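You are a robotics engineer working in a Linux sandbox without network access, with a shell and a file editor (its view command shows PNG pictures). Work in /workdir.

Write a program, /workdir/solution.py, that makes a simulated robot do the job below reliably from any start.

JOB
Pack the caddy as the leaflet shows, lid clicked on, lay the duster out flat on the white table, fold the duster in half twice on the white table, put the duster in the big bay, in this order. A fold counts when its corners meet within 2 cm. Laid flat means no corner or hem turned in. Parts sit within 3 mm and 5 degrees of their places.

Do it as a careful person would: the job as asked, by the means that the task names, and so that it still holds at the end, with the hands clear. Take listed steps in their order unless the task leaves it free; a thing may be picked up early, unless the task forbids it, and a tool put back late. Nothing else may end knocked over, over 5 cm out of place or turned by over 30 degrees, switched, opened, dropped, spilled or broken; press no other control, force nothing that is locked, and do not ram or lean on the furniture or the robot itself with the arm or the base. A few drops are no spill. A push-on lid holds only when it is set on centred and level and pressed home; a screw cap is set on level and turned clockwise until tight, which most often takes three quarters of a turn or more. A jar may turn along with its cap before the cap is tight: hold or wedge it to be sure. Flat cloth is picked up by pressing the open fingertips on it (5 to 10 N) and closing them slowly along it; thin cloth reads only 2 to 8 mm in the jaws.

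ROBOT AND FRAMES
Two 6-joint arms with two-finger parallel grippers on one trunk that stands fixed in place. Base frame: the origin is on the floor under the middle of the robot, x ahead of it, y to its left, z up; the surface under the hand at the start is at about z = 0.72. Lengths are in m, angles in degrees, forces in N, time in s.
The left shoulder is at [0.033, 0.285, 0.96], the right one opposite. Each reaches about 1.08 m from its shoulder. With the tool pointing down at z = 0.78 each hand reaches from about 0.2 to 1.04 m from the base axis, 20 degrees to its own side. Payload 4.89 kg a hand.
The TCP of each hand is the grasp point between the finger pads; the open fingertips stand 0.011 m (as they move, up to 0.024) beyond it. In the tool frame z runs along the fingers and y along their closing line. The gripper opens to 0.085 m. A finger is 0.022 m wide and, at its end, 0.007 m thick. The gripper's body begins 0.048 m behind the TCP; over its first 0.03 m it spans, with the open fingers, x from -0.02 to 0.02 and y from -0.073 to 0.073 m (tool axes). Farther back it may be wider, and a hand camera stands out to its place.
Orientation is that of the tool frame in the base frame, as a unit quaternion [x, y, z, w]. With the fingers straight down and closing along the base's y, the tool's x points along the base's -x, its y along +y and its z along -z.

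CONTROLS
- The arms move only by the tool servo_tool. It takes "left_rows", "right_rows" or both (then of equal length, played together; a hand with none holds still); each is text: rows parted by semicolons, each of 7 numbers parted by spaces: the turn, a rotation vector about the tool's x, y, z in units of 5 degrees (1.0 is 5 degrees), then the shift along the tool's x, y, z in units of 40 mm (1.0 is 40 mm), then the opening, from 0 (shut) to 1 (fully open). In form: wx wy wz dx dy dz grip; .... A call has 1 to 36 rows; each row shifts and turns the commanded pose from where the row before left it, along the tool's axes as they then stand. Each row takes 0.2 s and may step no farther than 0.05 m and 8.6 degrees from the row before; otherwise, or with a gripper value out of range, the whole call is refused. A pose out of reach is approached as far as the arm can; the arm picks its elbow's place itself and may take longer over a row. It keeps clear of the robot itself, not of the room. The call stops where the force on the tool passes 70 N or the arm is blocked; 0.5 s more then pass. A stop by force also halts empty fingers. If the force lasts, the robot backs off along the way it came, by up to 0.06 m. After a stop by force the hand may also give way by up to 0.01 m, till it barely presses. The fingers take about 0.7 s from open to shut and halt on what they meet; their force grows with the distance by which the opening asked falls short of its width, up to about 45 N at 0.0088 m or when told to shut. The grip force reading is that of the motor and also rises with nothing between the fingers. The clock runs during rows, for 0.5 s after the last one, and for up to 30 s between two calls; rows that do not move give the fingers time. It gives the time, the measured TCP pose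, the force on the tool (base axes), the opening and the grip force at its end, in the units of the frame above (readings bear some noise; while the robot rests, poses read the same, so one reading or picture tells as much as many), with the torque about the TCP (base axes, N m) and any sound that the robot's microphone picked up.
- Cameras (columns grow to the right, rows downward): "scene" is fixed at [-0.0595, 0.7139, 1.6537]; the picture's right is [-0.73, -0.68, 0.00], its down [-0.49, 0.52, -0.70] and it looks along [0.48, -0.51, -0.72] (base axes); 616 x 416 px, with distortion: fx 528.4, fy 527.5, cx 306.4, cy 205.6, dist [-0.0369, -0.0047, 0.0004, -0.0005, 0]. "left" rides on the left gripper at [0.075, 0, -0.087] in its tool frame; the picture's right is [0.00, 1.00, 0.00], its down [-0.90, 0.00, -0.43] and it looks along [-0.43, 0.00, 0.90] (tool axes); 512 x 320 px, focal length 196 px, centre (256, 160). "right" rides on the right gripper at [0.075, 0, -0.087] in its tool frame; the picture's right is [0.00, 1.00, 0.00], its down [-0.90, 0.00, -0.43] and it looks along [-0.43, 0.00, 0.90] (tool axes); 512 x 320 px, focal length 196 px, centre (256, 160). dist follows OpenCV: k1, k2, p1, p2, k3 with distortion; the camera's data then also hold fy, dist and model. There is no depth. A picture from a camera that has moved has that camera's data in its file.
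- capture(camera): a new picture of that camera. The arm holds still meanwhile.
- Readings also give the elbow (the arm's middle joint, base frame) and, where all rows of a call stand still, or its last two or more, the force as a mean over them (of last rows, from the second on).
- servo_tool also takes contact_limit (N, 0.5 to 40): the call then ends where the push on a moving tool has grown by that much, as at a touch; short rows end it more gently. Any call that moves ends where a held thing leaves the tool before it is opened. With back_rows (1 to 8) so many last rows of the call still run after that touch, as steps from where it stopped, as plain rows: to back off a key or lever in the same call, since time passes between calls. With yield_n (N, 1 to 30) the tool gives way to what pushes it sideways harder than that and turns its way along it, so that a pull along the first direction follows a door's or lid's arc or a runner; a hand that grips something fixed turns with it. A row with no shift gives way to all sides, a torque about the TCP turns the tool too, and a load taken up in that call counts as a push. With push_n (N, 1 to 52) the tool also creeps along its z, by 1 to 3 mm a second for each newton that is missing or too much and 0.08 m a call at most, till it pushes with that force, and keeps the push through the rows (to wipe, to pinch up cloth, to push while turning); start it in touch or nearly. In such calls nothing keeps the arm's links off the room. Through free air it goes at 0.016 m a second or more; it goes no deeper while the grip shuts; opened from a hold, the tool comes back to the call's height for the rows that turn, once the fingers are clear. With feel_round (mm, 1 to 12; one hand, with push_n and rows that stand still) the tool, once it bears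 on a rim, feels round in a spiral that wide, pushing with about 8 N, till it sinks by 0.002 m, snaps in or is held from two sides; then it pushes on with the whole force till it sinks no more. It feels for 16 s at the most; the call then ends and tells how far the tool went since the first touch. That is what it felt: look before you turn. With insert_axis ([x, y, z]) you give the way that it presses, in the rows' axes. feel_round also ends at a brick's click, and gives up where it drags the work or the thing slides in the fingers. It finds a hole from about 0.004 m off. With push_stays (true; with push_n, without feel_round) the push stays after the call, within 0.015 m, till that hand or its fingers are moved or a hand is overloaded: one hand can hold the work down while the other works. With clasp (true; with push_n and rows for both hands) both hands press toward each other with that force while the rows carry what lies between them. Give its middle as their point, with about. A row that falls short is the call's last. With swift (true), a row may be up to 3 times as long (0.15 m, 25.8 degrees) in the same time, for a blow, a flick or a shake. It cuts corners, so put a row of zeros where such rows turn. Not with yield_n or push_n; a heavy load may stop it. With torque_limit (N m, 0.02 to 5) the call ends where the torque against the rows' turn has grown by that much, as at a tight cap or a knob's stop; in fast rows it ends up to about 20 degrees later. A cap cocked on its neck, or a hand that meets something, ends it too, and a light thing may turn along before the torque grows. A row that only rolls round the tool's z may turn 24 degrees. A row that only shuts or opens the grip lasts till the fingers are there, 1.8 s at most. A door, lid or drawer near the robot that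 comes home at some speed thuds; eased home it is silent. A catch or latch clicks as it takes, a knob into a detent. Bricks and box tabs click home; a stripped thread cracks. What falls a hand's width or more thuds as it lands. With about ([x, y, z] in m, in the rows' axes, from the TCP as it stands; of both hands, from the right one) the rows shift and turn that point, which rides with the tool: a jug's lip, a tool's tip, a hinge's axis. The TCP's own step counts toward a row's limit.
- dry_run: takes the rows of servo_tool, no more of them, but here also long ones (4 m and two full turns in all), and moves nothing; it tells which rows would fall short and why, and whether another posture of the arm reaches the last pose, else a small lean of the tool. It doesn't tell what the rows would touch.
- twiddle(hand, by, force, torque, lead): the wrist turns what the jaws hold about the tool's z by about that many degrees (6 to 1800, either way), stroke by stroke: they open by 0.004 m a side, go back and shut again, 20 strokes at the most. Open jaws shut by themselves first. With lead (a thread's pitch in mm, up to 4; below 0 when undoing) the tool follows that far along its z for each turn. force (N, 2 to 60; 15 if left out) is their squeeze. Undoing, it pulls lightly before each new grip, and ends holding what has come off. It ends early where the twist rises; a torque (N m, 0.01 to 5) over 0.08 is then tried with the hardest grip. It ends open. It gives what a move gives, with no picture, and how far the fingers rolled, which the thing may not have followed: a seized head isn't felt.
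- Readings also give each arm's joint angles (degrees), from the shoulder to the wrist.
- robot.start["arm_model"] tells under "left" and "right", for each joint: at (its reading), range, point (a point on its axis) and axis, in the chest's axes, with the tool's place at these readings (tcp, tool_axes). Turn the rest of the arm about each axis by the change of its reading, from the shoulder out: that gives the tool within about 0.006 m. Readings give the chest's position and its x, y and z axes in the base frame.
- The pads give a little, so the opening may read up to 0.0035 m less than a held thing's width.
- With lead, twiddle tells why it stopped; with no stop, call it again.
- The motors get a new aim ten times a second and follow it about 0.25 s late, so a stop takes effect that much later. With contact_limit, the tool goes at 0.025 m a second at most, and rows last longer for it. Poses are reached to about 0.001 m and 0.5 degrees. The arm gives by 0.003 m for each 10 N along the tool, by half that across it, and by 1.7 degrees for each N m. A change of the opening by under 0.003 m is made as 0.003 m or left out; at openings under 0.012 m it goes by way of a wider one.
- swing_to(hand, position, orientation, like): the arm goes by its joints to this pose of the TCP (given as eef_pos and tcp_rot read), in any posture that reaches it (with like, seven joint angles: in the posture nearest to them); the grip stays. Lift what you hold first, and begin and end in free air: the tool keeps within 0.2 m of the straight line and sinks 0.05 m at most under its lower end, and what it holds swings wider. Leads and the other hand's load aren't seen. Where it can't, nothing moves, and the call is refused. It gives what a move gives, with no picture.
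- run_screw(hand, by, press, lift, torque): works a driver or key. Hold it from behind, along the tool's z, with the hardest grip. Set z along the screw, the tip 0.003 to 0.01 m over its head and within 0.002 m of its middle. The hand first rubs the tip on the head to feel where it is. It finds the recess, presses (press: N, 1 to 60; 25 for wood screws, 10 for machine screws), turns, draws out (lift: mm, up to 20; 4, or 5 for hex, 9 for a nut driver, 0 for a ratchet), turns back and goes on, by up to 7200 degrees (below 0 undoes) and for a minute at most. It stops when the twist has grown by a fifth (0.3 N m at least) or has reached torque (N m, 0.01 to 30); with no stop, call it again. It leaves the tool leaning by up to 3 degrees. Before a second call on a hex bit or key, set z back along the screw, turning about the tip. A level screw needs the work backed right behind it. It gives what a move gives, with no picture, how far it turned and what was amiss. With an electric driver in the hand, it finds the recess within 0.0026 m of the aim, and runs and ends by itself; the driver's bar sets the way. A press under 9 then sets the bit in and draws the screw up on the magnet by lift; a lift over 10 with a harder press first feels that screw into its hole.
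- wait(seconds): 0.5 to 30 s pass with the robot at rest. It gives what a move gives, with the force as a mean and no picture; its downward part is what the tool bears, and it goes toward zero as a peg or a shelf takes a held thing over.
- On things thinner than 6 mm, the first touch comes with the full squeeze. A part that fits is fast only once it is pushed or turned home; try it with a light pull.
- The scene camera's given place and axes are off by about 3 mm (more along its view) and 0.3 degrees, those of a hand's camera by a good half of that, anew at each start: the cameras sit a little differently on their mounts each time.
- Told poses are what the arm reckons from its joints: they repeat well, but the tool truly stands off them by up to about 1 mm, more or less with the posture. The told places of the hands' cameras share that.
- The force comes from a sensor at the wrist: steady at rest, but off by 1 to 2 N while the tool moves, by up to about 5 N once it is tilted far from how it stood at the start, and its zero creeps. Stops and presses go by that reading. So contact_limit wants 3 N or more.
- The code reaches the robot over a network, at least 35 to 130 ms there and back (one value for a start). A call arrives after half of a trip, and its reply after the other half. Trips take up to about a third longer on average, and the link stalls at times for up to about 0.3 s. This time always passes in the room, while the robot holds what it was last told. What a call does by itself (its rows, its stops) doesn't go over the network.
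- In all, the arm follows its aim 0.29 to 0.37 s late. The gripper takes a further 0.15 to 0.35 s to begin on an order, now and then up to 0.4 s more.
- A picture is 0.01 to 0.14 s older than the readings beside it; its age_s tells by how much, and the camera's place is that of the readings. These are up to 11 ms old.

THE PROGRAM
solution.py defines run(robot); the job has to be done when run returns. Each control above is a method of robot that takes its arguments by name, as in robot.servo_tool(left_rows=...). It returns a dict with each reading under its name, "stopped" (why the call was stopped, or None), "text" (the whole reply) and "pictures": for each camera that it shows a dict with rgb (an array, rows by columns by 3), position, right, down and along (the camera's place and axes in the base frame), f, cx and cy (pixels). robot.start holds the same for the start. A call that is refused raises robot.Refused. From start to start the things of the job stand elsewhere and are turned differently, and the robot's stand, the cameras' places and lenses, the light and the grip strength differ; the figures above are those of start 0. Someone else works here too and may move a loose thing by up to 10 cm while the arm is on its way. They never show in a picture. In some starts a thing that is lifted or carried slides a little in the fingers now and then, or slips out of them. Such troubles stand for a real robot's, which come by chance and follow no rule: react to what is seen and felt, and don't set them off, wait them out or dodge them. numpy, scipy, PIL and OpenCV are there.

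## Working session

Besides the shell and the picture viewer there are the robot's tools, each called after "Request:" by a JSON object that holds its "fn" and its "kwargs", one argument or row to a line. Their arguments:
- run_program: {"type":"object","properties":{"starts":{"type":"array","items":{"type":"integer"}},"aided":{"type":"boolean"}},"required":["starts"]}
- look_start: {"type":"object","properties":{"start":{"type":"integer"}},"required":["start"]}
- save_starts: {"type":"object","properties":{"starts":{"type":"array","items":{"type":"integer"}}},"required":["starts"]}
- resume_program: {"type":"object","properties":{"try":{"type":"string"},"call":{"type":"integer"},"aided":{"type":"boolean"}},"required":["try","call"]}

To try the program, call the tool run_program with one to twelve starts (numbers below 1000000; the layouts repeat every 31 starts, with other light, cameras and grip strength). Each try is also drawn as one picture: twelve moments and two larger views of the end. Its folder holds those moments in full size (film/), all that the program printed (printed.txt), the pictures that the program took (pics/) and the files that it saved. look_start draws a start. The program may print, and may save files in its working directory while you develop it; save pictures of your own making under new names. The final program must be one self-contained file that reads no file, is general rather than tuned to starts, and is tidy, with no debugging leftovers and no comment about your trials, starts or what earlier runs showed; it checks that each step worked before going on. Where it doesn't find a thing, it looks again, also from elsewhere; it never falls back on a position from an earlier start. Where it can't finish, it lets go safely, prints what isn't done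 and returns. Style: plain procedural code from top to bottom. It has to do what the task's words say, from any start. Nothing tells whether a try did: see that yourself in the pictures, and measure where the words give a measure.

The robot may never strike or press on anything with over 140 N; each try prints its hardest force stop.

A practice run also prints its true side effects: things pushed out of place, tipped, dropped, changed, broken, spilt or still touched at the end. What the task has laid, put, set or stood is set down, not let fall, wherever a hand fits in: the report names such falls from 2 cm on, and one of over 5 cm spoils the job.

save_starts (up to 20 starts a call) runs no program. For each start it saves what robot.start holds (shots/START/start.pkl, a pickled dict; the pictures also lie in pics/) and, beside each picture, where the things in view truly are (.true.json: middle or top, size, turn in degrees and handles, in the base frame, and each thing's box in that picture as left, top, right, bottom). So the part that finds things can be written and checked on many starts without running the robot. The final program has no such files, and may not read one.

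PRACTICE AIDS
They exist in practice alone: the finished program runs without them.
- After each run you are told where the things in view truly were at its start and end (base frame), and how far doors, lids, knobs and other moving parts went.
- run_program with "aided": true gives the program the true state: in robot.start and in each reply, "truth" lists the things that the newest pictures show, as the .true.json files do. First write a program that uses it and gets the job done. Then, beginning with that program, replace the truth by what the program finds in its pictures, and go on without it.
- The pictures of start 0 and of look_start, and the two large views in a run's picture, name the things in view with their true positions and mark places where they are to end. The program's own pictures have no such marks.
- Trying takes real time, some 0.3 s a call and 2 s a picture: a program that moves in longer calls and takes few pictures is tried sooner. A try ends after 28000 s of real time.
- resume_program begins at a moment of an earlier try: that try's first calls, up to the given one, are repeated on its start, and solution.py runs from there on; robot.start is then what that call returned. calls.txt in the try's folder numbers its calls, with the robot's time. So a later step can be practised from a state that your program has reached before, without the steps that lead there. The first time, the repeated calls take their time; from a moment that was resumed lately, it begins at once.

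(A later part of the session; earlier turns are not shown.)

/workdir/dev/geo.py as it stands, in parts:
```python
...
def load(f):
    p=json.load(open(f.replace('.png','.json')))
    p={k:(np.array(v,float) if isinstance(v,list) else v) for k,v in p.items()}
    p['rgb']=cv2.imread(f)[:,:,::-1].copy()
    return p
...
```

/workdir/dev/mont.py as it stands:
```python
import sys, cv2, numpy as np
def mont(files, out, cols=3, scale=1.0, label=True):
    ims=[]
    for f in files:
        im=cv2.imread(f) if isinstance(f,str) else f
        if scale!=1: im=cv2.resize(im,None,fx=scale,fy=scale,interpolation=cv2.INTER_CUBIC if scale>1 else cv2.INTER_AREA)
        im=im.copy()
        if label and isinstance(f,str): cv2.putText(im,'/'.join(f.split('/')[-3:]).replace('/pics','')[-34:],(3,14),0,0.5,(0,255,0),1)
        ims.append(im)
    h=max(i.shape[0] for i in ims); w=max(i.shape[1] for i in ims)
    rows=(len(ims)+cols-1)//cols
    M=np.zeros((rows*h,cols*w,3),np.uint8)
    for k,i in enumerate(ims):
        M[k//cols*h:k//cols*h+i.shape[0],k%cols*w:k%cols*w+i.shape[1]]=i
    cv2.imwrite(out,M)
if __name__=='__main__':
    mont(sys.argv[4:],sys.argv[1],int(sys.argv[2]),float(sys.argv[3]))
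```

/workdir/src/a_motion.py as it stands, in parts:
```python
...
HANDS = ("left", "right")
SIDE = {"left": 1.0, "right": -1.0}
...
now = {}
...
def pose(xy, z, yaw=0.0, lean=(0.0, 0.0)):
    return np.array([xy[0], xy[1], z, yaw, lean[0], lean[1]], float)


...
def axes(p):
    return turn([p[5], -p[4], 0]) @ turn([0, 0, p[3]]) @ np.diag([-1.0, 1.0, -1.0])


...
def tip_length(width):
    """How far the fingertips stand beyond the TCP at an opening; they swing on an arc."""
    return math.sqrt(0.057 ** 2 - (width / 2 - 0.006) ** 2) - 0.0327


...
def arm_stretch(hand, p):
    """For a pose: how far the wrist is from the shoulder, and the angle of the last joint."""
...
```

```bash
cd /workdir; sed -n 330,650p src/f_duster.py; cat dev/x4.py; grep -E "^(EDGE|OVER|NEAR|FAR|SCOOP|MEET|SHEET2)" runs/069_start319/log.txt | cut -c1-250
```

```text
    routes = {other: viewpoint(hand, spot, height, yaw, slant) if other == hand else rest_pose(other) for other in HANDS}
    go(robot, {other: [leaned_to_reach(other, at_height(where(other), max(where(other)[2], min(p[2], 0.92)))), p] for other, p in routes.items()},
       0.03, opening=FULL_OPEN, rest=2)
    return snap(robot, hand)


def find_work_spot(robot):
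    """Note where the white table is clear, and the middle of a clear stretch that is as near to both arms as can be."""
    caddy = now["places"]["caddy"][:2]
    grid = make_grid(caddy + [-0.45, -1.0], caddy + [0.55, -0.13], 0.005)
    clear = np.zeros(grid["shape"], bool)
    for ahead in (-0.08, 0.16):
        colour, seen = from_above(overhead(robot, caddy + [ahead, -0.46]), grid, TABLE_Z)
        white = (np.abs(depth_and_hue(colour)[0]) < 0.13) & (colour.mean(-1) > 0.45)
        clear |= seen & (white | ndimage.binary_dilation(yellowness(colour) > 0.5, iterations=3))
    clear = ndimage.binary_fill_holes(clear) & ~ndimage.binary_opening(~clear, iterations=2)
    now["heap"], now["clear"] = None, (grid, clear)
    for room in ((84, 88), (80, 80), (72, 72)):
        spots = grid_places(grid)[ndimage.minimum_filter(clear, room, mode="constant")]
        if len(spots):
            now["spot"] = now["duster"] = spots[np.argmin(np.linalg.norm(spots - [0.47, 0.1], axis=1))]
            line = now["spot"] - np.outer(np.arange(0.0, 0.5, 0.002), [1.0, 0.0])
            now["edge"] = np.median([line[np.argmax(grid_sample(grid, clear, line + [0.0, aside]) < 0.5), 0] for aside in (-0.15, 0.0, 0.15)])
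            log("SPOT", now["edge"] - TRUTH.get("white table", {"top": [0, 0]})["top"][0] + 0.304, now["spot"], now["spot"] - TRUTH.get("white table", {"top": [0, 0]})["top"][:2], room)  # dev
            return
    raise Trouble("there is no room on the table for the duster")


def shows_whole(view, outline):
    rim = with_height(outline + 0.008 * np.array([unit(point) for point in outline - outline.mean(0)]), CLOTH_Z)
    return sample(view["free"], project(view, rim)).min() > 0.99


def look_at_duster(robot, yaw=0.0, slant=0.0, nearest=0.49):
    """The duster's outline, seen whole from above if that can be had."""
    outline = None
    for height in (nearest, nearest + 0.03, 0.6):
        view = now["view"] = overhead(robot, now["duster"], height, yaw, slant)
        outline = duster_outline([view], now["duster"], 0.45)
        if outline is not None:
            now["duster"] = (outline.min(0) + outline.max(0)) / 2
            if shows_whole(view, outline):
                break
    if outline is None:
        raise Trouble("the duster is not to be seen")
    return outline


def corner_doubt(corner):
    """Near 0 for a clean corner of the duster; larger where it looks more like the end of a fold."""
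    return abs(corner["angle"] - 90) / 20 + corner["blunt"] / 0.004 + corner["crooked"] / 0.002


def outline_grip(outline, near, out, top_only):
    """A grip where a line through `near` along `out` leaves the outline."""
    aside, ahead = np.abs((outline - near) @ leftward(out)), (outline - near) @ out
    edge, farthest = [ahead[(aside < half) & (np.abs(ahead) < 0.07)].max(initial=-0.02) for half in (0.0015, 0.012)]
    return edge_grip(near + out * edge, out, 1, -0.012 if top_only else farthest - edge + 0.01)


def hem_ends(outline, corner, way):
    """From a corner, the point of the outline that is farthest along one of its hems, and how good a line the two make."""
    walk = outline[(corner["index"] + way * np.arange(min(480, len(outline) * 2 // 3))) % len(outline)]
    along = fit_line(walk[4:max(60, int(1000 * corner["hems"][way < 0]))])[1]
    forward, inward = (walk - corner["point"]) @ along, (walk - corner["point"]) @ leftward(along) * way
    worth = np.where(np.hypot(forward, inward) < DUSTER_SIDE + 0.012, forward - np.abs(inward), -1.0)
    worth += 0.5 * np.minimum.accumulate(np.minimum(0.0, inward + 0.01 + 0.08 * forward))
    best = int(np.argmax(worth))
    return walk[best], float(worth[best])


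def opening_lays(outline, top_only):
    """Two-handed lays by a corner and a point as far as can be along one of its hems."""
    lays, corners = [], outline_corners(outline)
    for corner in corners:
        for side in (1, -1):
            end, worth = hem_ends(outline, corner, side)
            along, whole = unit(end - corner["point"]), worth > 0.28
            out = -side * leftward(along)
            if not whole and any(other["angle"] < 110 and length(other["point"] - end) < 0.03 for other in corners):
                end = end - along * 0.03
            again = sum(any(length(point - held) < 0.085 for held in now["held"]) for point in (end, corner["point"]))
            cost = corner_doubt(corner) + (DUSTER_SIDE - worth) / 0.05 + (0.0, 0.5, 2.5)[again]
            if length(end - corner["point"]) < 0.17 or cost > 11:
                continue
            inset = CORNER_INSET if whole else INSET
            grips = [outline_grip(outline, point, out, top_only) for point in (corner["point"] + along * inset, end - along * inset)]
            for left, right in (grips, grips[::-1]):
                ahead = -leftward(unit(left["at"] - right["at"]))
                way = np.array([-math.copysign(1.0, ahead @ out), 0.0])
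                goal = now["spot"] + way * (DUSTER_SIDE / 2 - BITE)
                routes = [(combing_route(0.3, goal, 0.11), -COMB_WORTH * (signed_area(outline) / DUSTER_SIDE ** 2))] if way[0] > 0 else []
                for route, dearer in routes + [(hanging_route(0.3, 0.44 - shorter), shorter / 0.1) for shorter in (0.0, 0.04, 0.08, 0.12, 0.16)]:
                    lay = plan_lay({"left": left, "right": right}, -heading(ahead), way, goal, route, whole=whole)
                    if lay:
                        lays.append(dict(lay, cost=lay["cost"] / 3 + cost + dearer))
                        lays[-1]["note"] = (corner_doubt(corner), worth, top_only, dearer)  # dev
                        if dearer >= 0:
                            break
    return lays


def dragging_lays(outline, top_only):
    """One-handed lays that draw the duster out by a corner, so that the corner opposite trails free."""
    lays, way = [], np.array([0.0, -1.0])
    for corner in outline_corners(outline):
        grip = outline_grip(outline, corner["point"], corner["out"], top_only)
        for twist in (0, 45, -45, 135, -135, 180):
            lay = plan_lay({"right": grip}, heading(way) - heading(-corner["out"]) + twist, way, now["spot"] + way * 0.22, hanging_route(0.42, 0.44))
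            if lay:
                jutting = length(corner["point"] - outline.mean(0))
                lays.append(dict(lay, cost=lay["cost"] / 2 + corner_doubt(corner) - jutting / 0.05 + abs(twist) / 90))
                lays[-1]["note"] = (corner_doubt(corner), twist, top_only)  # dev
    return lays


def drawn_taut(robot, lay):
    """Part the hands till the hem between them is straight. Gives the lay with the span that leaves it just slack."""
    widest = DUSTER_SIDE - 2 * CORNER_INSET - 0.002 if lay["whole"] else 0.36
    apart = lay_poses(with_span(lay, widest), *lay["route"][3])
    if widest - span_of(lay) < 0.004 or any(p is None for p in apart.values()):
        return lay
    taut = move(robot, apart, speed=0.014, contact_limit=3)
    span = length((tips("left") - tips("right"))[:2]) - 0.008 * bool(taut)
    log("SPAN", span_of(lay), span, taut)  # dev
    wider = dict(with_span(lay, span), goal=lay["goal"] - [0.0, max(0.0, span - 0.3) / 2])
    return wider if stations_of(wider) else lay


def hang_and_lay(robot, lay):
    lay = slackened(lay, 0.003)
    carry_through(robot, stations_of(lay)[:4], 0.18)
    now["duster"] = now["spot"]
    if len(lay["grips"]) == 2:
        lay = drawn_taut(robot, lay)
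    carry_through(robot, stations_of(lay)[3:4])
    carry_through(robot, stations_of(lay)[4:], 0.13, 0.008)
    now["held"], now["last way"] = [tips(hand)[:2] for hand in lay["grips"]], lay["way"]
    let_go(robot, lay)


def is_flat(sheet, leeway=1.0):
    return (np.abs(sheet["sides"] - DUSTER_SIDE).max() < 0.012 * leeway and sheet["corner gaps"].max() < 0.01 * leeway
            and sheet["hem gaps"].max() < 0.007 * leeway and 1 - sheet["area"] / DUSTER_SIDE ** 2 < 0.05 * leeway)


def turned_in(sheet):
    """The places where the outline falls short of the whole square: each with the way out and by how much."""
    corners, outline, places = sheet["corners"], sheet["outline"], []
    for i, (a, b) in enumerate(zip(corners, np.roll(corners, -1, axis=0))):
        out, short = -leftward(unit(b - a)), DUSTER_SIDE - sheet["sides"][[i - 1, i - 3]]
        for share in (0.08, 0.28, 0.5, 0.72, 0.92):
            point = a + share * (b - a)
            near = outline[np.abs((outline - point) @ leftward(out)) < 0.01]
            gap = -((near - point) @ out).max(initial=-0.1)
            places.append((point - out * gap, out, gap + short @ [1 - share, share]))
        if sheet["corner gaps"][i] > 0.009:
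            places.append((a - unit(a - sheet["middle"]) * sheet["corner gaps"][i], unit(a - sheet["middle"]), sheet["corner gaps"][i]))
    return [place for place in places if 0.008 < place[2] < 0.07]


def smooth_out(robot, sheet):
    """Stroke outward where a hem or corner seems turned in, till the sheet is flat or that helps no more. Gives the sheet."""
    tried, idle = [], 0
    while not is_flat(sheet, 1.6) and idle < 1 + (sheet["area"] > 0.93 * DUSTER_SIDE ** 2) and len(tried) < 6:
        options = []
        for edge, out, depth in turned_in(sheet):
            if all(length(edge - other) > 0.06 or out @ way < 0.9 for other, way in tried):
                held = any((edge - place) @ out < 0.08 and out @ now["last way"] > 0.5 for place in now["held"])
                options.append((depth * (1 + held), edge, out, depth))
        if not options:
            break
        _, edge, out, depth = max(options, key=lambda option: option[0])
        tried.append((edge, out))
        log("IRON", edge, out, depth)  # dev
        before = sheet["area"]
        if with_either_hand(robot, stroke_flat, stroke_over(edge - out * (min(depth, 0.05) - 0.004), out)):
            sheet = fit_sheet(look_at_duster(robot))
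            log_sheet(sheet)  # dev
        idle = 0 if sheet["area"] > before + 0.0004 else idle + 1
    return sheet


def lay_out_flat(robot):
    """Lay the duster again and again till it is flat; the longer it gets no better, the more freely the grips are chosen."""
    best, stalled, dragged, nearly, now["held"] = 0.0, 0, False, 0, []
    for _ in range(ROUNDS):
        if now['clock'] > LIMIT: break  # dev
        try:
            sheet = fit_sheet(look_at_duster(robot))
            log_sheet(sheet)  # dev
            if sheet["area"] > 0.84 * DUSTER_SIDE ** 2:
                sheet = smooth_out(robot, sheet)
            if is_flat(sheet, 1.9):
                sheet, nearly = settle_tips(robot), nearly + 1
                if is_flat(sheet, max(1.0, nearly / 3)):
                    return square_up(robot, sheet)
            stalled = 0 if sheet["area"] > best + 0.004 else stalled + 1
            best = max(best - 0.002, sheet["area"])
            heaped = sheet["area"] < 0.075
            top_only = stalled % 2 == 1 and heaped
            dearer = 20 if not heaped else -8 if stalled % 5 in (2, 3) else 20 if dragged else 8 - min(stalled, 2)
            lays = opening_lays(sheet["outline"], top_only)
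            lays += [dict(lay, cost=lay["cost"] + dearer) for lay in dragging_lays(sheet["outline"], top_only)]
            lay = take_hold(robot, [dict(lay, cost=lay["cost"] + now["chance"].uniform(0, min(stalled, 4 if heaped else 1.5))) for lay in lays])
            dragged = len(lay["grips"]) == 1
            hang_and_lay(robot, lay)
        except Trouble as trouble:
            log("TROUBLE", trouble)  # dev
            drop_everything(robot)
    raise Trouble("the duster would not lie flat")


# ---------------------------------------------------------------- folding

def measure_sheet(robot, folds=0):
    """The sheet as seen from two opposite sides. That cancels the error in how the camera sits, and tells how high its tips stand."""
    (first, first_eye), (second, second_eye) = [(fit_sheet(look_at_duster(robot, yaw, 17.0, (0.49, 0.39, 0.27)[folds])), now["view"]["position"])
                                                for yaw in (-90.0, 90.0)]
    order = min((np.roll(np.arange(4), k) for k in range(4)), key=lambda order: length(first["corners"] - second["corners"][order]))
    base = (second_eye - first_eye)[:2] / (first_eye[2] - TABLE_Z)
    heights = (first["tips"] - second["tips"][order]) @ base / (base @ base)
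    sheet = dict(first, corners=(first["corners"] + second["corners"][order]) / 2, sides=(first["sides"] + second["sides"][order]) / 2,
                 tips=(first["tips"] + second["tips"][order]) / 2, heights=heights - heights.min(), middle=(first["middle"] + second["middle"]) / 2)
    log_measure(sheet, heights)  # dev
    return sheet


def settle_tips(robot):
    """Stroke out the tips that fall short, and uncurl those that stand up. Gives the sheet."""
    sheet = measure_sheet(robot)
    for stroking in (True, False, False):
        curled = np.flatnonzero(sheet["corner gaps"] > 0.0105 if stroking else sheet["heights"] > 0.009)
        for i in curled:
            out = unit(sheet["corners"][i] - sheet["middle"])
            tip = sheet["tips"][i] + out * 0.25 * sheet["heights"][i]
            now['uncurl'] = (int(stroking), K(), sheet['middle'])  # dev
            if stroking:
                with_either_hand(robot, stroke_flat, stroke_over(sheet["corners"][i] - out * 2 * sheet["corner gaps"][i], out))
            else:
                with_either_hand(robot, uncurl, pleat_grip(tip - out * 0.046, out, 0.05))
            log_uncurl(tip)  # dev
        if len(curled):
            sheet = measure_sheet(robot)
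    return sheet


def square_up(robot, sheet):
    """Draw a skewed sheet out along its shorter diagonal, with a fingertip on either end. Gives the sheet."""
    for _ in range(2):
        diagonals = sheet["corners"][:2] - sheet["corners"][2:]
        shorter = int(np.argmin(np.linalg.norm(diagonals, axis=1)))
        lacking, way = (length(diagonals[1 - shorter]) - length(diagonals[shorter])) / 2, unit(diagonals[shorter])
        if lacking < SKEW_OK / 2:
            break
        ends, way = sheet["corners"][[shorter, shorter + 2]] + np.outer([-0.04, 0.04], way), way * (lacking * 1.2 + 0.002)
        if way[1] < 0:
            ends, way = ends[::-1], -way
        poses = {hand: level_pose(hand, end, TABLE_Z + 0.008, heading(end - now["shoulder"][hand][:2]), 0.0, (0.0, 0.0), -way) for hand, end in zip(HANDS, ends)}
        if any(p is None for p in poses.values()) or not arms_can(robot, approach(poses) + [poses]):
            break
        log("SQUARE", lacking * 2)  # dev
        go(robot, routes_of(approach(poses)), 0.02, opening=0.0)
        go(robot, poses, speed=0.1, rest=1)
        play(robot, {"left": [(poses["left"], 0.0)] * 5}, push_n=8, push_stays=True)
        play(robot, {"right": [(poses["right"], 0.0)] * 5}, push_n=8, push_stays=True)
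        play(robot, {"right": [(shifted(where("right"), -way * share), 0.0) for share in np.linspace(0.15, 1.0, 6)]}, push_n=8)
        go(robot, {hand: leaned_to_reach(hand, raised(where(hand), 0.05)) for hand in HANDS}, 0.03)
        sheet = measure_sheet(robot)
    return sheet


def folding_lays(sheet, layers, gap):
    """Lays that lift the sheet by both ends of its middle line, so that the halves hang together, and draw them down on the table."""
    corners, lays, hang = sheet["corners"], [], (DUSTER_SIDE - gap) / 2 + 0.008
    middles = (corners + np.roll(corners, -1, axis=0)) / 2
    for i in np.flatnonzero(sheet["sides"] > sheet["sides"].max() - 0.05):
        line, hem = unit(middles[i] - middles[i - 2]), unit(corners[i - 3] - corners[i] + corners[i - 2] - corners[i - 1])
        insets = [OPEN_INSET if side * line @ now["spine"] < 0 and layers == 2 else FOLD_INSET for side in (1, -1)]
        places = {"left": middles[i] - line * insets[0] + hem * OFFSET, "right": middles[i - 2] + line * insets[1] + hem * OFFSET}
        ahead = hem * math.copysign(1.0, -leftward(line) @ hem)
        grips = {hand: dict(pleat_grip(places[hand], ahead, gap), push=FOLD_PUSH[layers - 1], crease=layers == 2 and CREASE, both=BOTH)
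                 for hand in sorted(HANDS, key=lambda hand: -places[hand] @ now["spine"])}
        curled = sheet["heights"][(corners - sheet["middle"]) @ ahead < 0].max() * (layers == 1)
        for shift in (0.08, 0.04, 0.0):
            for way, dearer in ((toward(0), 0.0), (toward(180), 5.0)):
                centre = now["spot"] - [shift, 0.0]
                if layers == 2:
                    line_of_bay = in_base(now["places"]["caddy"], BAY_MIDDLE)[0] - way[0] * (shift + 0.02)
                    centre = now["spot"] + [np.clip(line_of_bay - now["spot"][0], -0.11, 0.11), 0.06]
                goal = centre + way * (DUSTER_SIDE / 4 - gap / 2)
                route = combing_route(hang, goal, FOLD_LOW) if way[0] > 0 else hanging_route(hang, 0.24)
                lay = plan_lay(grips, -heading(ahead), way, goal, route, centre=centre)
                if lay:
                    lays.append(dict(lay, cost=lay["cost"] + curled / 0.01 - shift / 0.08 + dearer))
                    lays[-1]["note"] = (shift, dearer, curled)  # dev
    return lays


def fold_in_half(robot, sheet, layers):
    """Fold the sheet and give it as it then lies. The jaws tell whether the pleat holds every layer, and none of them crumpled."""
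    for gap in FOLD_GAPS[layers - 1]:
        lay = take_hold(robot, folding_lays(sheet, layers, gap))
        log_halves("pinch", lay, layers)  # dev
        by_spine, by_hems = (width(hand) for hand in lay["grips"])
        if (by_hems > 0.0035 * (layers - 1) and max(by_spine, by_hems) < 0.0033 * layers) or gap == FOLD_GAPS[layers - 1][-1]:
            break
        undo_pleat(robot, lay)
        log_halves("undone", lay, layers)  # dev
        sheet = measure_sheet(robot, layers - 1)
    lay = slackened(lay, 0.002)
    carry_through(robot, stations_of(lay)[:4])
    log_halves("hang", lay, layers)  # dev
    carry_through(robot, stations_of(lay)[4:], 0.1, 0.008)
    log_halves("land", lay, layers)  # dev
    tip_over(robot, lay)
    log_halves("end", lay, layers)  # dev
    now["spine"], now["duster"] = lay["way"], lay["centre"]
    return measure_sheet(robot, layers)
def run(robot):
    global LIMIT, FOLD_PUSH, CREASE, FOLD_LOW, HUNG, CORNER_INSET
    begin(robot)
    seed = int(robot.start['pictures']['scene']['rgb'].astype(int).sum()); R = np.random.default_rng(seed)
    LIMIT = 740
    pack_caddy(robot)
    find_work_spot(robot)
    while now['clock'] < LIMIT - 60:
        FOLD_PUSH = (12, int(R.choice([12, 17]))); CREASE = bool(R.random() < 0.65); FOLD_LOW = float(R.choice([0.015, 0.028])); HUNG = bool(R.random() < 0.35)
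        log('PARAMS', 'push', FOLD_PUSH[1], 'crease', int(CREASE), 'low', FOLD_LOW, 'hung', int(HUNG))
        try: sheet = lay_out_flat(robot)
        except Trouble as t: log('TROUBLE', t); return
        meet('flat', False)
        try:
            sheet = fold_in_half(robot, sheet, 1); meet('fold1', False)
            if spread(1) > 0.03: continue
            sheet = fold_in_half(robot, sheet, 2); meet('fold2', False)
            if spread(2) > 0.035: continue
            put_in_bay(robot, sheet); meet('bay')
            look_in_bay(robot)
            if now['clock'] < LIMIT - 100: take_from_bay(robot)
        except Trouble as t:
            log('TROUBLE', t); drop_everything(robot)
EDGE -0.0041
SHEET2 0.4714 [0.3215, 0.1586, 0.326, 0.1584] [0.0008, 0.0005, 0.0043, 0.004] h [2.0, 4.0, 0.0, -4.0] true [1.0, 2.0, 2.0, 1.0] [[-4.0, 159.0], [12.0, 158.0], [6.0, -0.0], [-2.0, 2.0]]
OVER 0.326 0.0705 -2.7069
SHEET2 0.475 [0.1595, 0.3303, 0.158, 0.3231] [0.0007, 0.0034, 0.0003, 0.0028] h [-4.0, -2.0, 5.0, 0.0] true [-11.0, -11.0, 2.0, 2.0] [[-4.0, 0.0], [-5.0, 160.0], [-2.0, 160.0], [6.0, 2.0]]
OVER 0.326 0.0026 1.0734
NEAR [0.3484, -0.0572] [[0.344, -0.055, 0.719], [0.344, -0.057, 0.709]]
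NEAR [0.3393, -0.0573]
SCOOP 0.002
FAR [0.6715, -0.0519] [[0.673, -0.048, 0.721], [0.672, -0.049, 0.722]]
FAR [0.6675, -0.0507] 0.0124 35
SHEET2 0.2412 [0.1656, 0.1643, 0.1577, 0.1618] [0.0036, 0.0008, 0.0002, 0.0012] h [15.0, 14.0, 2.0, -2.0] true [10.0, 10.0, 1.0, 1.0] [[154.0, -1.0], [151.0, 164.0], [-0.0, 162.0], [3.0, 5.0]]
SHEET2 0.2428 [0.1592, 0.1624, 0.1654, 0.1656] [0.0011, 0.0018, 0.002, 0.0003] h [4.0, -1.0, 5.0, 7.0] true [1.0, 1.0, 10.0, 10.0] [[162.0, -8.0], [3.0, -4.0], [-10.0, -153.0], [155.0, -160.0]]
MEET turned [2, 4, 12, 13, 15, 16] z[7, 1, 1, 10] 0.27 0.736
```

```bash
cd /workdir; cat dev/ed.py; cat dev/build.py; grep -n "BAY_MIDDLE\|^PACKER\|def clearance\|def gripper_balls\|def note_caddy\|def in_base" src/c_things.py src/d_packing.py; sed -n 1,48p src/c_things.py; sed -n '/^def gripper_balls/,/^def [a-z_]*(robot/p' src/d_packing.py | head -70
```

```text
def sub(f,a,b):
    s=open(f).read(); assert s.count(a)==1,(f,a,s.count(a)); open(f,'w').write(s.replace(a,b))
def cut(f,a,b,new=''):
    s=open(f).read(); i=s.index(a); j=s.index(b,i) if b else len(s); open(f,'w').write(s[:i]+new+s[j:])
A='src/a_motion.py'; B='src/b_pictures.py'; C='src/c_things.py'; D='src/d_packing.py'; E='src/e_duster_look.py'; F='src/f_duster.py'
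import sys,glob
parts=[a for a in sys.argv[1:] if a!='final']
src=sorted(glob.glob('/workdir/src/*.py'))
s=''.join(open(f).read() for f in src)
if 'final' in sys.argv:
    s=''.join(l for l in s.splitlines(True) if not l.rstrip().endswith('# dev'))
else:
    s+=''.join('\n\n'+open(f).read() for f in parts)+open('/workdir/dev/wrap.py').read()
open('/workdir/solution.py','w').write(s)
compile(s,'solution.py','exec')
src/c_things.py:9:BAY_MIDDLE = (0.036, 0.0)
src/c_things.py:32:def in_base(place, points):
src/c_things.py:56:        joint = BAY_MIDDLE[0] - 0.115
src/c_things.py:58:                  solid((0.23, CADDY_SIZE[1]), (TABLE_Z, WALL_Z), middle=BAY_MIDDLE)]
src/d_packing.py:5:PACKER = "left"
src/d_packing.py:8:def gripper_balls(p, gap):
src/d_packing.py:19:def clearance(middles, radii, beside):
src/d_packing.py:25:                       (np.append(in_base(place, BAY_MIDDLE), place[2]), (0.23, CADDY_SIZE[1]), WALL_Z, False)] * (name not in beside)
src/d_packing.py:272:def note_caddy(place):


# ---------------------------------------------------------------- the caddy and its parts
# A place is [x, y, heading of the thing's length]. The caddy's own axes run from its middle
# toward the big bay and to the left; seats are given in them.

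FLOOR_Z, PLATE_Z, WALL_Z, HOLDER_Z = 0.726, 0.738, 0.748, 0.74
CADDY_SIZE, HOLDER_SIZE = (0.302, 0.212), (0.09, 0.044)
BAY_MIDDLE = (0.036, 0.0)
PLAY = 0.0012
PARTS = {
    "tin": {"size": (0.052, 0.052), "height": 0.033, "round": True, "grip": 0.016, "seat": (-0.115, 0.070), "rest": FLOOR_Z},
    "lid": {"size": (0.054, 0.054), "height": 0.011, "round": True, "grip": 0.0025, "seat": (-0.115, 0.070), "rest": 0.753},
    "cork": {"size": (0.05, 0.035), "height": 0.03, "round": False, "grip": 0.016, "seat": (-0.115, 0.007), "rest": FLOOR_Z},
    "brush": {"size": (0.016, 0.016), "height": 0.084, "round": True, "grip": 0.022, "seat": (-0.115, -0.083), "rest": FLOOR_Z},
    "stick": {"size": (0.014, 0.014), "height": 0.06, "round": False, "grip": 0.027, "seat": (-0.115, -0.042), "rest": FLOOR_Z},
}

# Mixes of red, green and blue that read higher on a thing than round it. WOOD mixes their logarithms, so shade does not count.
WARM, RED, DARK, BROWN, WOOD = (1.0, 0.0, -1.0), (1.0, -1.6, 0.6), (-0.4, -0.4, -0.2), (0.4, -0.2, -0.8), (0.6, 0.0, -0.6)

# For each thing's top: its size, its height, and the ranges of its colour's depth and hue.
TOPS = {
    "caddy": (CADDY_SIZE, PLATE_Z, (0.1, 0.5), (0.24, 0.65)),
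    "holder": (HOLDER_SIZE, HOLDER_Z, (0.12, 0.4), (0.33, 0.75)),
    "cork": ((0.048, 0.033), 0.75, (0.24, 0.55), (0.34, 0.62)),
    "tin": ((0.046, 0.046), 0.753, (0.3, 0.7), (0.16, 0.4)),
    "lid": ((0.052, 0.052), 0.731, (0.12, 1.0), (0.78, 1.6)),
}


def in_base(place, points):
    points = np.asarray(points, float)
    return np.concatenate([place[:2] + spun(points, place[2]), points[..., 2:]], -1)


def seat_of(name):
    caddy = now["places"]["caddy"]
    return np.append(in_base(caddy, PARTS[name]["seat"]), caddy[2])


def solid(size, levels, rounded=False, middle=(0.0, 0.0)):
    """The corners of an upright box or cylinder, at each of the given heights."""
    unit_shape = [toward(a) for a in range(0, 360, 6)] if rounded else [(1, 1), (-1, 1), (-1, -1), (1, -1)]
    return np.vstack([with_height(np.array(unit_shape) * size / 2 + middle, z) for z in levels])


def part_solid(name, foot, margin=0.0):
def gripper_balls(p, gap):
    """The hand as balls: their middles in the base frame and their radii."""
    half, tip = gap / 2, tip_length(gap)
    balls = [(x, side * (half + 0.004), z, 0.004) for x in (-0.007, 0.0, 0.007) for side in (-1, 1) for z in (tip - 0.004, tip - 0.018)]
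    balls += [(0.0, side * y, z, radius) for side in (-1, 1) for y, z, radius in
              ((half + 0.011, tip - 0.036, 0.013), (half / 2 + 0.034, -0.04, 0.016), (0.053, -0.066, 0.02), (0.018, -0.066, 0.02))]
    balls += [(0.0, 0.0, -0.11, 0.042)] + [(0.08, y, -0.1, 0.02) for y in (-0.02, 0.02)]
    balls = np.array(balls)
    return p[:3] + balls[:, :3] @ axes(p).T, balls[:, 3]


def clearance(middles, radii, beside):
    """The least gap between the balls and the known things, other than those named."""
    things = []
    for name, place in now["places"].items():
        if name == "caddy":
            things += [(place, CADDY_SIZE, PLATE_Z, False),
                       (np.append(in_base(place, BAY_MIDDLE), place[2]), (0.23, CADDY_SIZE[1]), WALL_Z, False)] * (name not in beside)
        elif name == "holder":
            things.append((place, HOLDER_SIZE, HOLDER_Z, False))
        elif name not in beside:
            part = PARTS[name]
            things.append((place, part["size"], now["feet"][name] + part["height"], part["round"]))
    least = 1.0
    for place, size, top, rounded in things:
        local = spun(middles[:, :2] - place[:2], -place[2])
        aside = np.linalg.norm(local, axis=1) - size[0] / 2 if rounded else np.linalg.norm(np.maximum(np.abs(local) - np.array(size) / 2, 0), axis=1)
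        least = min(least, (np.hypot(np.maximum(aside, 0), np.maximum(middles[:, 2] - top, 0)) - radii).min())
    if now.get("heap") is not None:
        aside = np.linalg.norm(middles[:, None, :2] - now["heap"], axis=2).min(1)
        least = min(least, (np.hypot(aside, np.maximum(middles[:, 2] - 0.745, 0)) - radii).min() + 0.006)
    return least


def way_round(a, b):
    """The level stations from pose a to pose b that keep the hand away from the leaflet behind the caddy."""
    caddy = now["places"]["caddy"]
    local = [spun(p[:2] - caddy[:2], -caddy[2]) for p in (a, b)]
    if max(local[0][0], local[1][0]) < 0.1 or max(local[0][1], local[1][1]) < -0.2:
        return [a, b]
    corner = in_base(caddy, [0.05, min(local[0][1], local[1][1])])
    return [a, np.concatenate([corner, (a[2:] + b[2:]) / 2]), b]


def travel(robot, p, **options):
```

```bash
cd /workdir; python3 - <<'E'
import json,glob,numpy as np
for s in range(31):
    t={}
    for f in glob.glob(f'shots/{s}/pics/*scene*.true.json'):
        d=json.load(open(f))
        d=d if isinstance(d,dict) else {x['name']:x for x in d}
        t.update(d.get('things',d) if isinstance(d.get('things',d),dict) else {x['name']:x for x in d['things']})
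    if s==0: print({k:list(v)[:8] for k,v in t.items()})
    g=lambda n: next(v for k,v in t.items() if n in k)
    try:
        c=g('caddy'); h=g('holder'); P=lambda v:np.array(v.get('middle',v.get('top'))[:2])
        print(s,P(c).round(2),round(c.get('turn',0)),'holder',(P(h)-P(c)).round(3),round(h.get('turn',0)), end=' | ' if s%2==0 else '\n')
    except Exception as e: print(s,e)
E
```

```text
{'little wax tin': ['name', 'centre', 'size', 'yaw', 'tilt', 'foot_top_z', 'box'], 'cork block': ['name', 'centre', 'size', 'yaw', 'tilt', 'foot_top_z', 'box'], 'dark filler stick': ['name', 'centre', 'size', 'yaw', 'tilt', 'foot_top_z', 'box'], 'wax brush': ['name', 'centre', 'size', 'yaw', 'tilt', 'foot_top_z', 'box'], 'red wax lid': ['name', 'centre', 'size', 'yaw', 'tilt', 'foot_top_z', 'box'], 'duster': ['name', 'centre', 'corners', 'top_z', 'own_corners', 'lies_open', 'box'], 'white table': ['name', 'top', 'size', 'yaw'], 'big bay': ['name', 'top', 'size', 'yaw'], 'caddy leaflet': ['name', 'centre', 'size', 'yaw', 'tilt', 'foot_top_z', 'box'], 'brush holder': ['name', 'centre', 'size', 'yaw', 'tilt', 'foot_top_z', 'box'], 'polishing caddy': ['name', 'centre', 'size', 'yaw', 'tilt', 'foot_top_z', 'box']}
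0 'NoneType' object is not subscriptable
1 'NoneType' object is not subscriptable
2 'NoneType' object is not subscriptable
3 'NoneType' object is not subscriptable
4 'NoneType' object is not subscriptable
5 'NoneType' object is not subscriptable
6 'NoneType' object is not subscriptable
7 
8 'NoneType' object is not subscriptable
9 'NoneType' object is not subscriptable
10 'NoneType' object is not subscriptable
11 'NoneType' object is not subscriptable
12 
13 'NoneType' object is not subscriptable
14 'NoneType' object is not subscriptable
15 'NoneType' object is not subscriptable
16 
17 'NoneType' object is not subscriptable
18 'NoneType' object is not subscriptable
19 'NoneType' object is not subscriptable
20 'NoneType' object is not subscriptable
21 'NoneType' object is not subscriptable
22 'NoneType' object is not subscriptable
23 
24 'NoneType' object is not subscriptable
25 'NoneType' object is not subscriptable
26 'NoneType' object is not subscriptable
27 'NoneType' object is not subscriptable
28 'NoneType' object is not subscriptable
29 'NoneType' object is not subscriptable
30 
```

```bash
cd /workdir; python3 - <<'E'
import json,glob,numpy as np
for s in range(31):
    t={}
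    for f in glob.glob(f'shots/{s}/pics/*.true.json'):
        d=json.load(open(f))
        d=d if isinstance(d,list) else d.get('things',list(d.values()))
        t.update({x['name']:x for x in d})
    try:
        c=t['polishing caddy']; h=t['brush holder']; P=lambda v:np.array(v['centre'][:2])
        print(s,P(c).round(2),round(c['yaw']),'holder',(P(h)-P(c)).round(3),round(h['yaw']), end=' | ' if s%2==0 else '\n')
    except Exception as e: print(s,repr(e), end=' | ')
E
```

```text
0 [0.41 0.21] -90 holder [ 0.114 -0.167] -90 | 1 [0.56 0.26] -90 holder [ 0.171 -0.164] -88
2 [0.56 0.26] -90 holder [ 0.109 -0.153] -95 | 3 [0.71 0.41] -90 holder [ 0.156 -0.232] -56
4 [0.71 0.36] -90 holder [ 0.149 -0.184] -95 | 5 [0.66 0.26] -90 holder [ 0.104 -0.186] -57
6 [0.71 0.31] -90 holder [ 0.146 -0.193] -80 | 7 KeyError('brush holder') | 8 [0.66 0.36] -90 holder [ 0.083 -0.172] -89 | 9 [0.56 0.26] -90 holder [ 0.142 -0.158] -72
10 [0.56 0.26] -90 holder [ 0.161 -0.17 ] -89 | 11 [0.56 0.26] -90 holder [ 0.146 -0.15 ] -82
12 KeyError('brush holder') | 13 [0.51 0.21] -90 holder [ 0.14  -0.169] -82
14 [0.61 0.21] -90 holder [ 0.067 -0.152] -82 | 15 [0.61 0.26] -90 holder [ 0.123 -0.149] -87
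16 KeyError('brush holder') | 17 [0.71 0.31] -90 holder [ 0.041 -0.148] -87
18 [0.66 0.26] -90 holder [ 0.096 -0.157] -105 | 19 [0.76 0.31] -90 holder [ 0.123 -0.165] -92
20 [0.71 0.36] -90 holder [ 0.063 -0.173] -120 | 21 [0.71 0.31] -90 holder [ 0.063 -0.184] -88
22 [0.66 0.36] -90 holder [ 0.118 -0.222] -116 | 23 KeyError('brush holder') | 24 [0.71 0.21] -90 holder [ 0.109 -0.229] -61 | 25 [0.56 0.36] -90 holder [ 0.168 -0.203] -83
26 [0.56 0.26] -90 holder [ 0.138 -0.169] -89 | 27 [0.61 0.21] -90 holder [ 0.091 -0.153] -98
28 [0.66 0.41] -90 holder [ 0.033 -0.211] -83 | 29 [0.56 0.26] -90 holder [ 0.132 -0.243] -64
30 KeyError('brush holder') | 
```

```bash
cd /workdir/dev; cat env.py | head -20; cat > t.py <<'E'
from env import *
now["shoulder"] = {hand: np.array([0.06, 0.42 * SIDE[hand], 0.96]) for hand in HANDS}
def fp(point, lean, gap, side, yaw, lv):
    p = pose(point, point[2], yaw, lean * np.array(lv)); p[:3] -= axes(p) @ [0.0, side * gap / 2, tip_length(gap)]; return p
for edge in (0.31,0.36,0.46,0.56):
    print(edge, [(y, np.round(arm_stretch('left', fp([edge-0.04,y,0.70],30,0.07,1,90,(1,0))),2).tolist(), round(arm_stretch('left', fp([edge,y,0.91],0,0.0,1,90,(1,0)))[1])) for y in (-0.1,0.0,0.1,0.2)])
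    print(edge, [(y, np.round(arm_stretch('left', fp([edge-0.04,y,0.70],30,0.07,-1,-90,(1,0))),2).tolist()) for y in (-0.1,0.0,0.1,0.2)])
    print('  bay', [(y, [round(arm_stretch('left', fp([edge+0.231,y,0.735],30,0.0,1,yaw,(0,-1)))[1]) for yaw in (0,-180)]) for y in (0.29,0.39,0.49)])
E
python3 t.py; python3 -c "
import pickle;d=pickle.load(open('/workdir/shots/0/start.pkl','rb'));print([j['range'] for j in d['arm_model']['left']['joints']] if 'joints' in d['arm_model']['left'] else d['arm_model']['left'].keys())"
```

```text
import glob,pickle,sys,json,os
sys.path.insert(0,'/workdir/dev')
from mont import mont
def log(*a): pass
for f in sorted(glob.glob('/workdir/src/*.py')): exec(compile(open(f).read(),f,'exec'))
now['shoulder']={h:np.array([0.06,0.42*SIDE[h],0.96]) for h in HANDS}
def views(run):
    V=pickle.load(open(run+'/views.pkl','rb'))
    for v in V:
        v['rgb']=cv2.imdecode(v['png'],1); v['free']=gripper_free(v); v['colour']=balanced(v)
    return V
def runs(n): return sorted(glob.glob('/workdir/runs/%03d_*'%n),key=lambda d:(len(d),d))
def show(colour):
    return np.ascontiguousarray(np.clip(colour[::-1,::-1,::-1]*200,0,255).astype(np.uint8))
def px(grid,p):
    c=(np.asarray(p)[:2]-grid['low'])/grid['cell']
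    return (int(round(grid['shape'][1]-1-c[1])),int(round(grid['shape'][0]-1-c[0])))
now["places"]={}; now["feet"]={}; now["held"]=[]
exec(open("/workdir/dev/lab.py").read())
0.31 [(-0.1, [0.42, 149.9], 141), (0.0, [0.32, 143.36], 133), (0.1, [0.22, 133.43], 123), (0.2, [0.13, 116.81], 108)]
0.31 [(-0.1, [0.42, -30.1]), (0.0, [0.32, -36.64]), (0.1, [0.22, -46.57]), (0.2, [0.13, -63.19])]
  bay [(0.29, [-19, -199]), (0.39, [-31, -211]), (0.49, [-42, -222])]
0.36 [(-0.1, [0.43, 144.75], 137), (0.0, [0.34, 137.62], 129), (0.1, [0.25, 127.27], 119), (0.2, [0.16, 111.4], 105)]
0.36 [(-0.1, [0.43, -35.25]), (0.0, [0.34, -42.38]), (0.1, [0.25, -52.73]), (0.2, [0.16, -68.6])]
  bay [(0.29, [-17, -197]), (0.39, [-29, -209]), (0.49, [-38, -218])]
0.46 [(-0.1, [0.48, 135.93], 131), (0.0, [0.39, 128.35], 123), (0.1, [0.31, 118.28], 113), (0.2, [0.24, 104.84], 102)]
0.46 [(-0.1, [0.48, -44.07]), (0.0, [0.39, -51.65]), (0.1, [0.31, -61.72]), (0.2, [0.24, -75.16])]
  bay [(0.29, [-14, -194]), (0.39, [-24, -204]), (0.49, [-33, -213])]
0.56 [(-0.1, [0.53, 128.93], 125), (0.0, [0.45, 121.53], 118), (0.1, [0.38, 112.37], 110), (0.2, [0.32, 101.2], 100)]
0.56 [(-0.1, [0.53, -51.07]), (0.0, [0.45, -58.47]), (0.1, [0.38, -67.63]), (0.2, [0.32, -78.8])]
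  bay [(0.29, [-12, -192]), (0.39, [-21, -201]), (0.49, [-29, -209])]
dict_keys(['at', 'range', 'point', 'axis', 'slides', 'tcp', 'tool_axes'])
```

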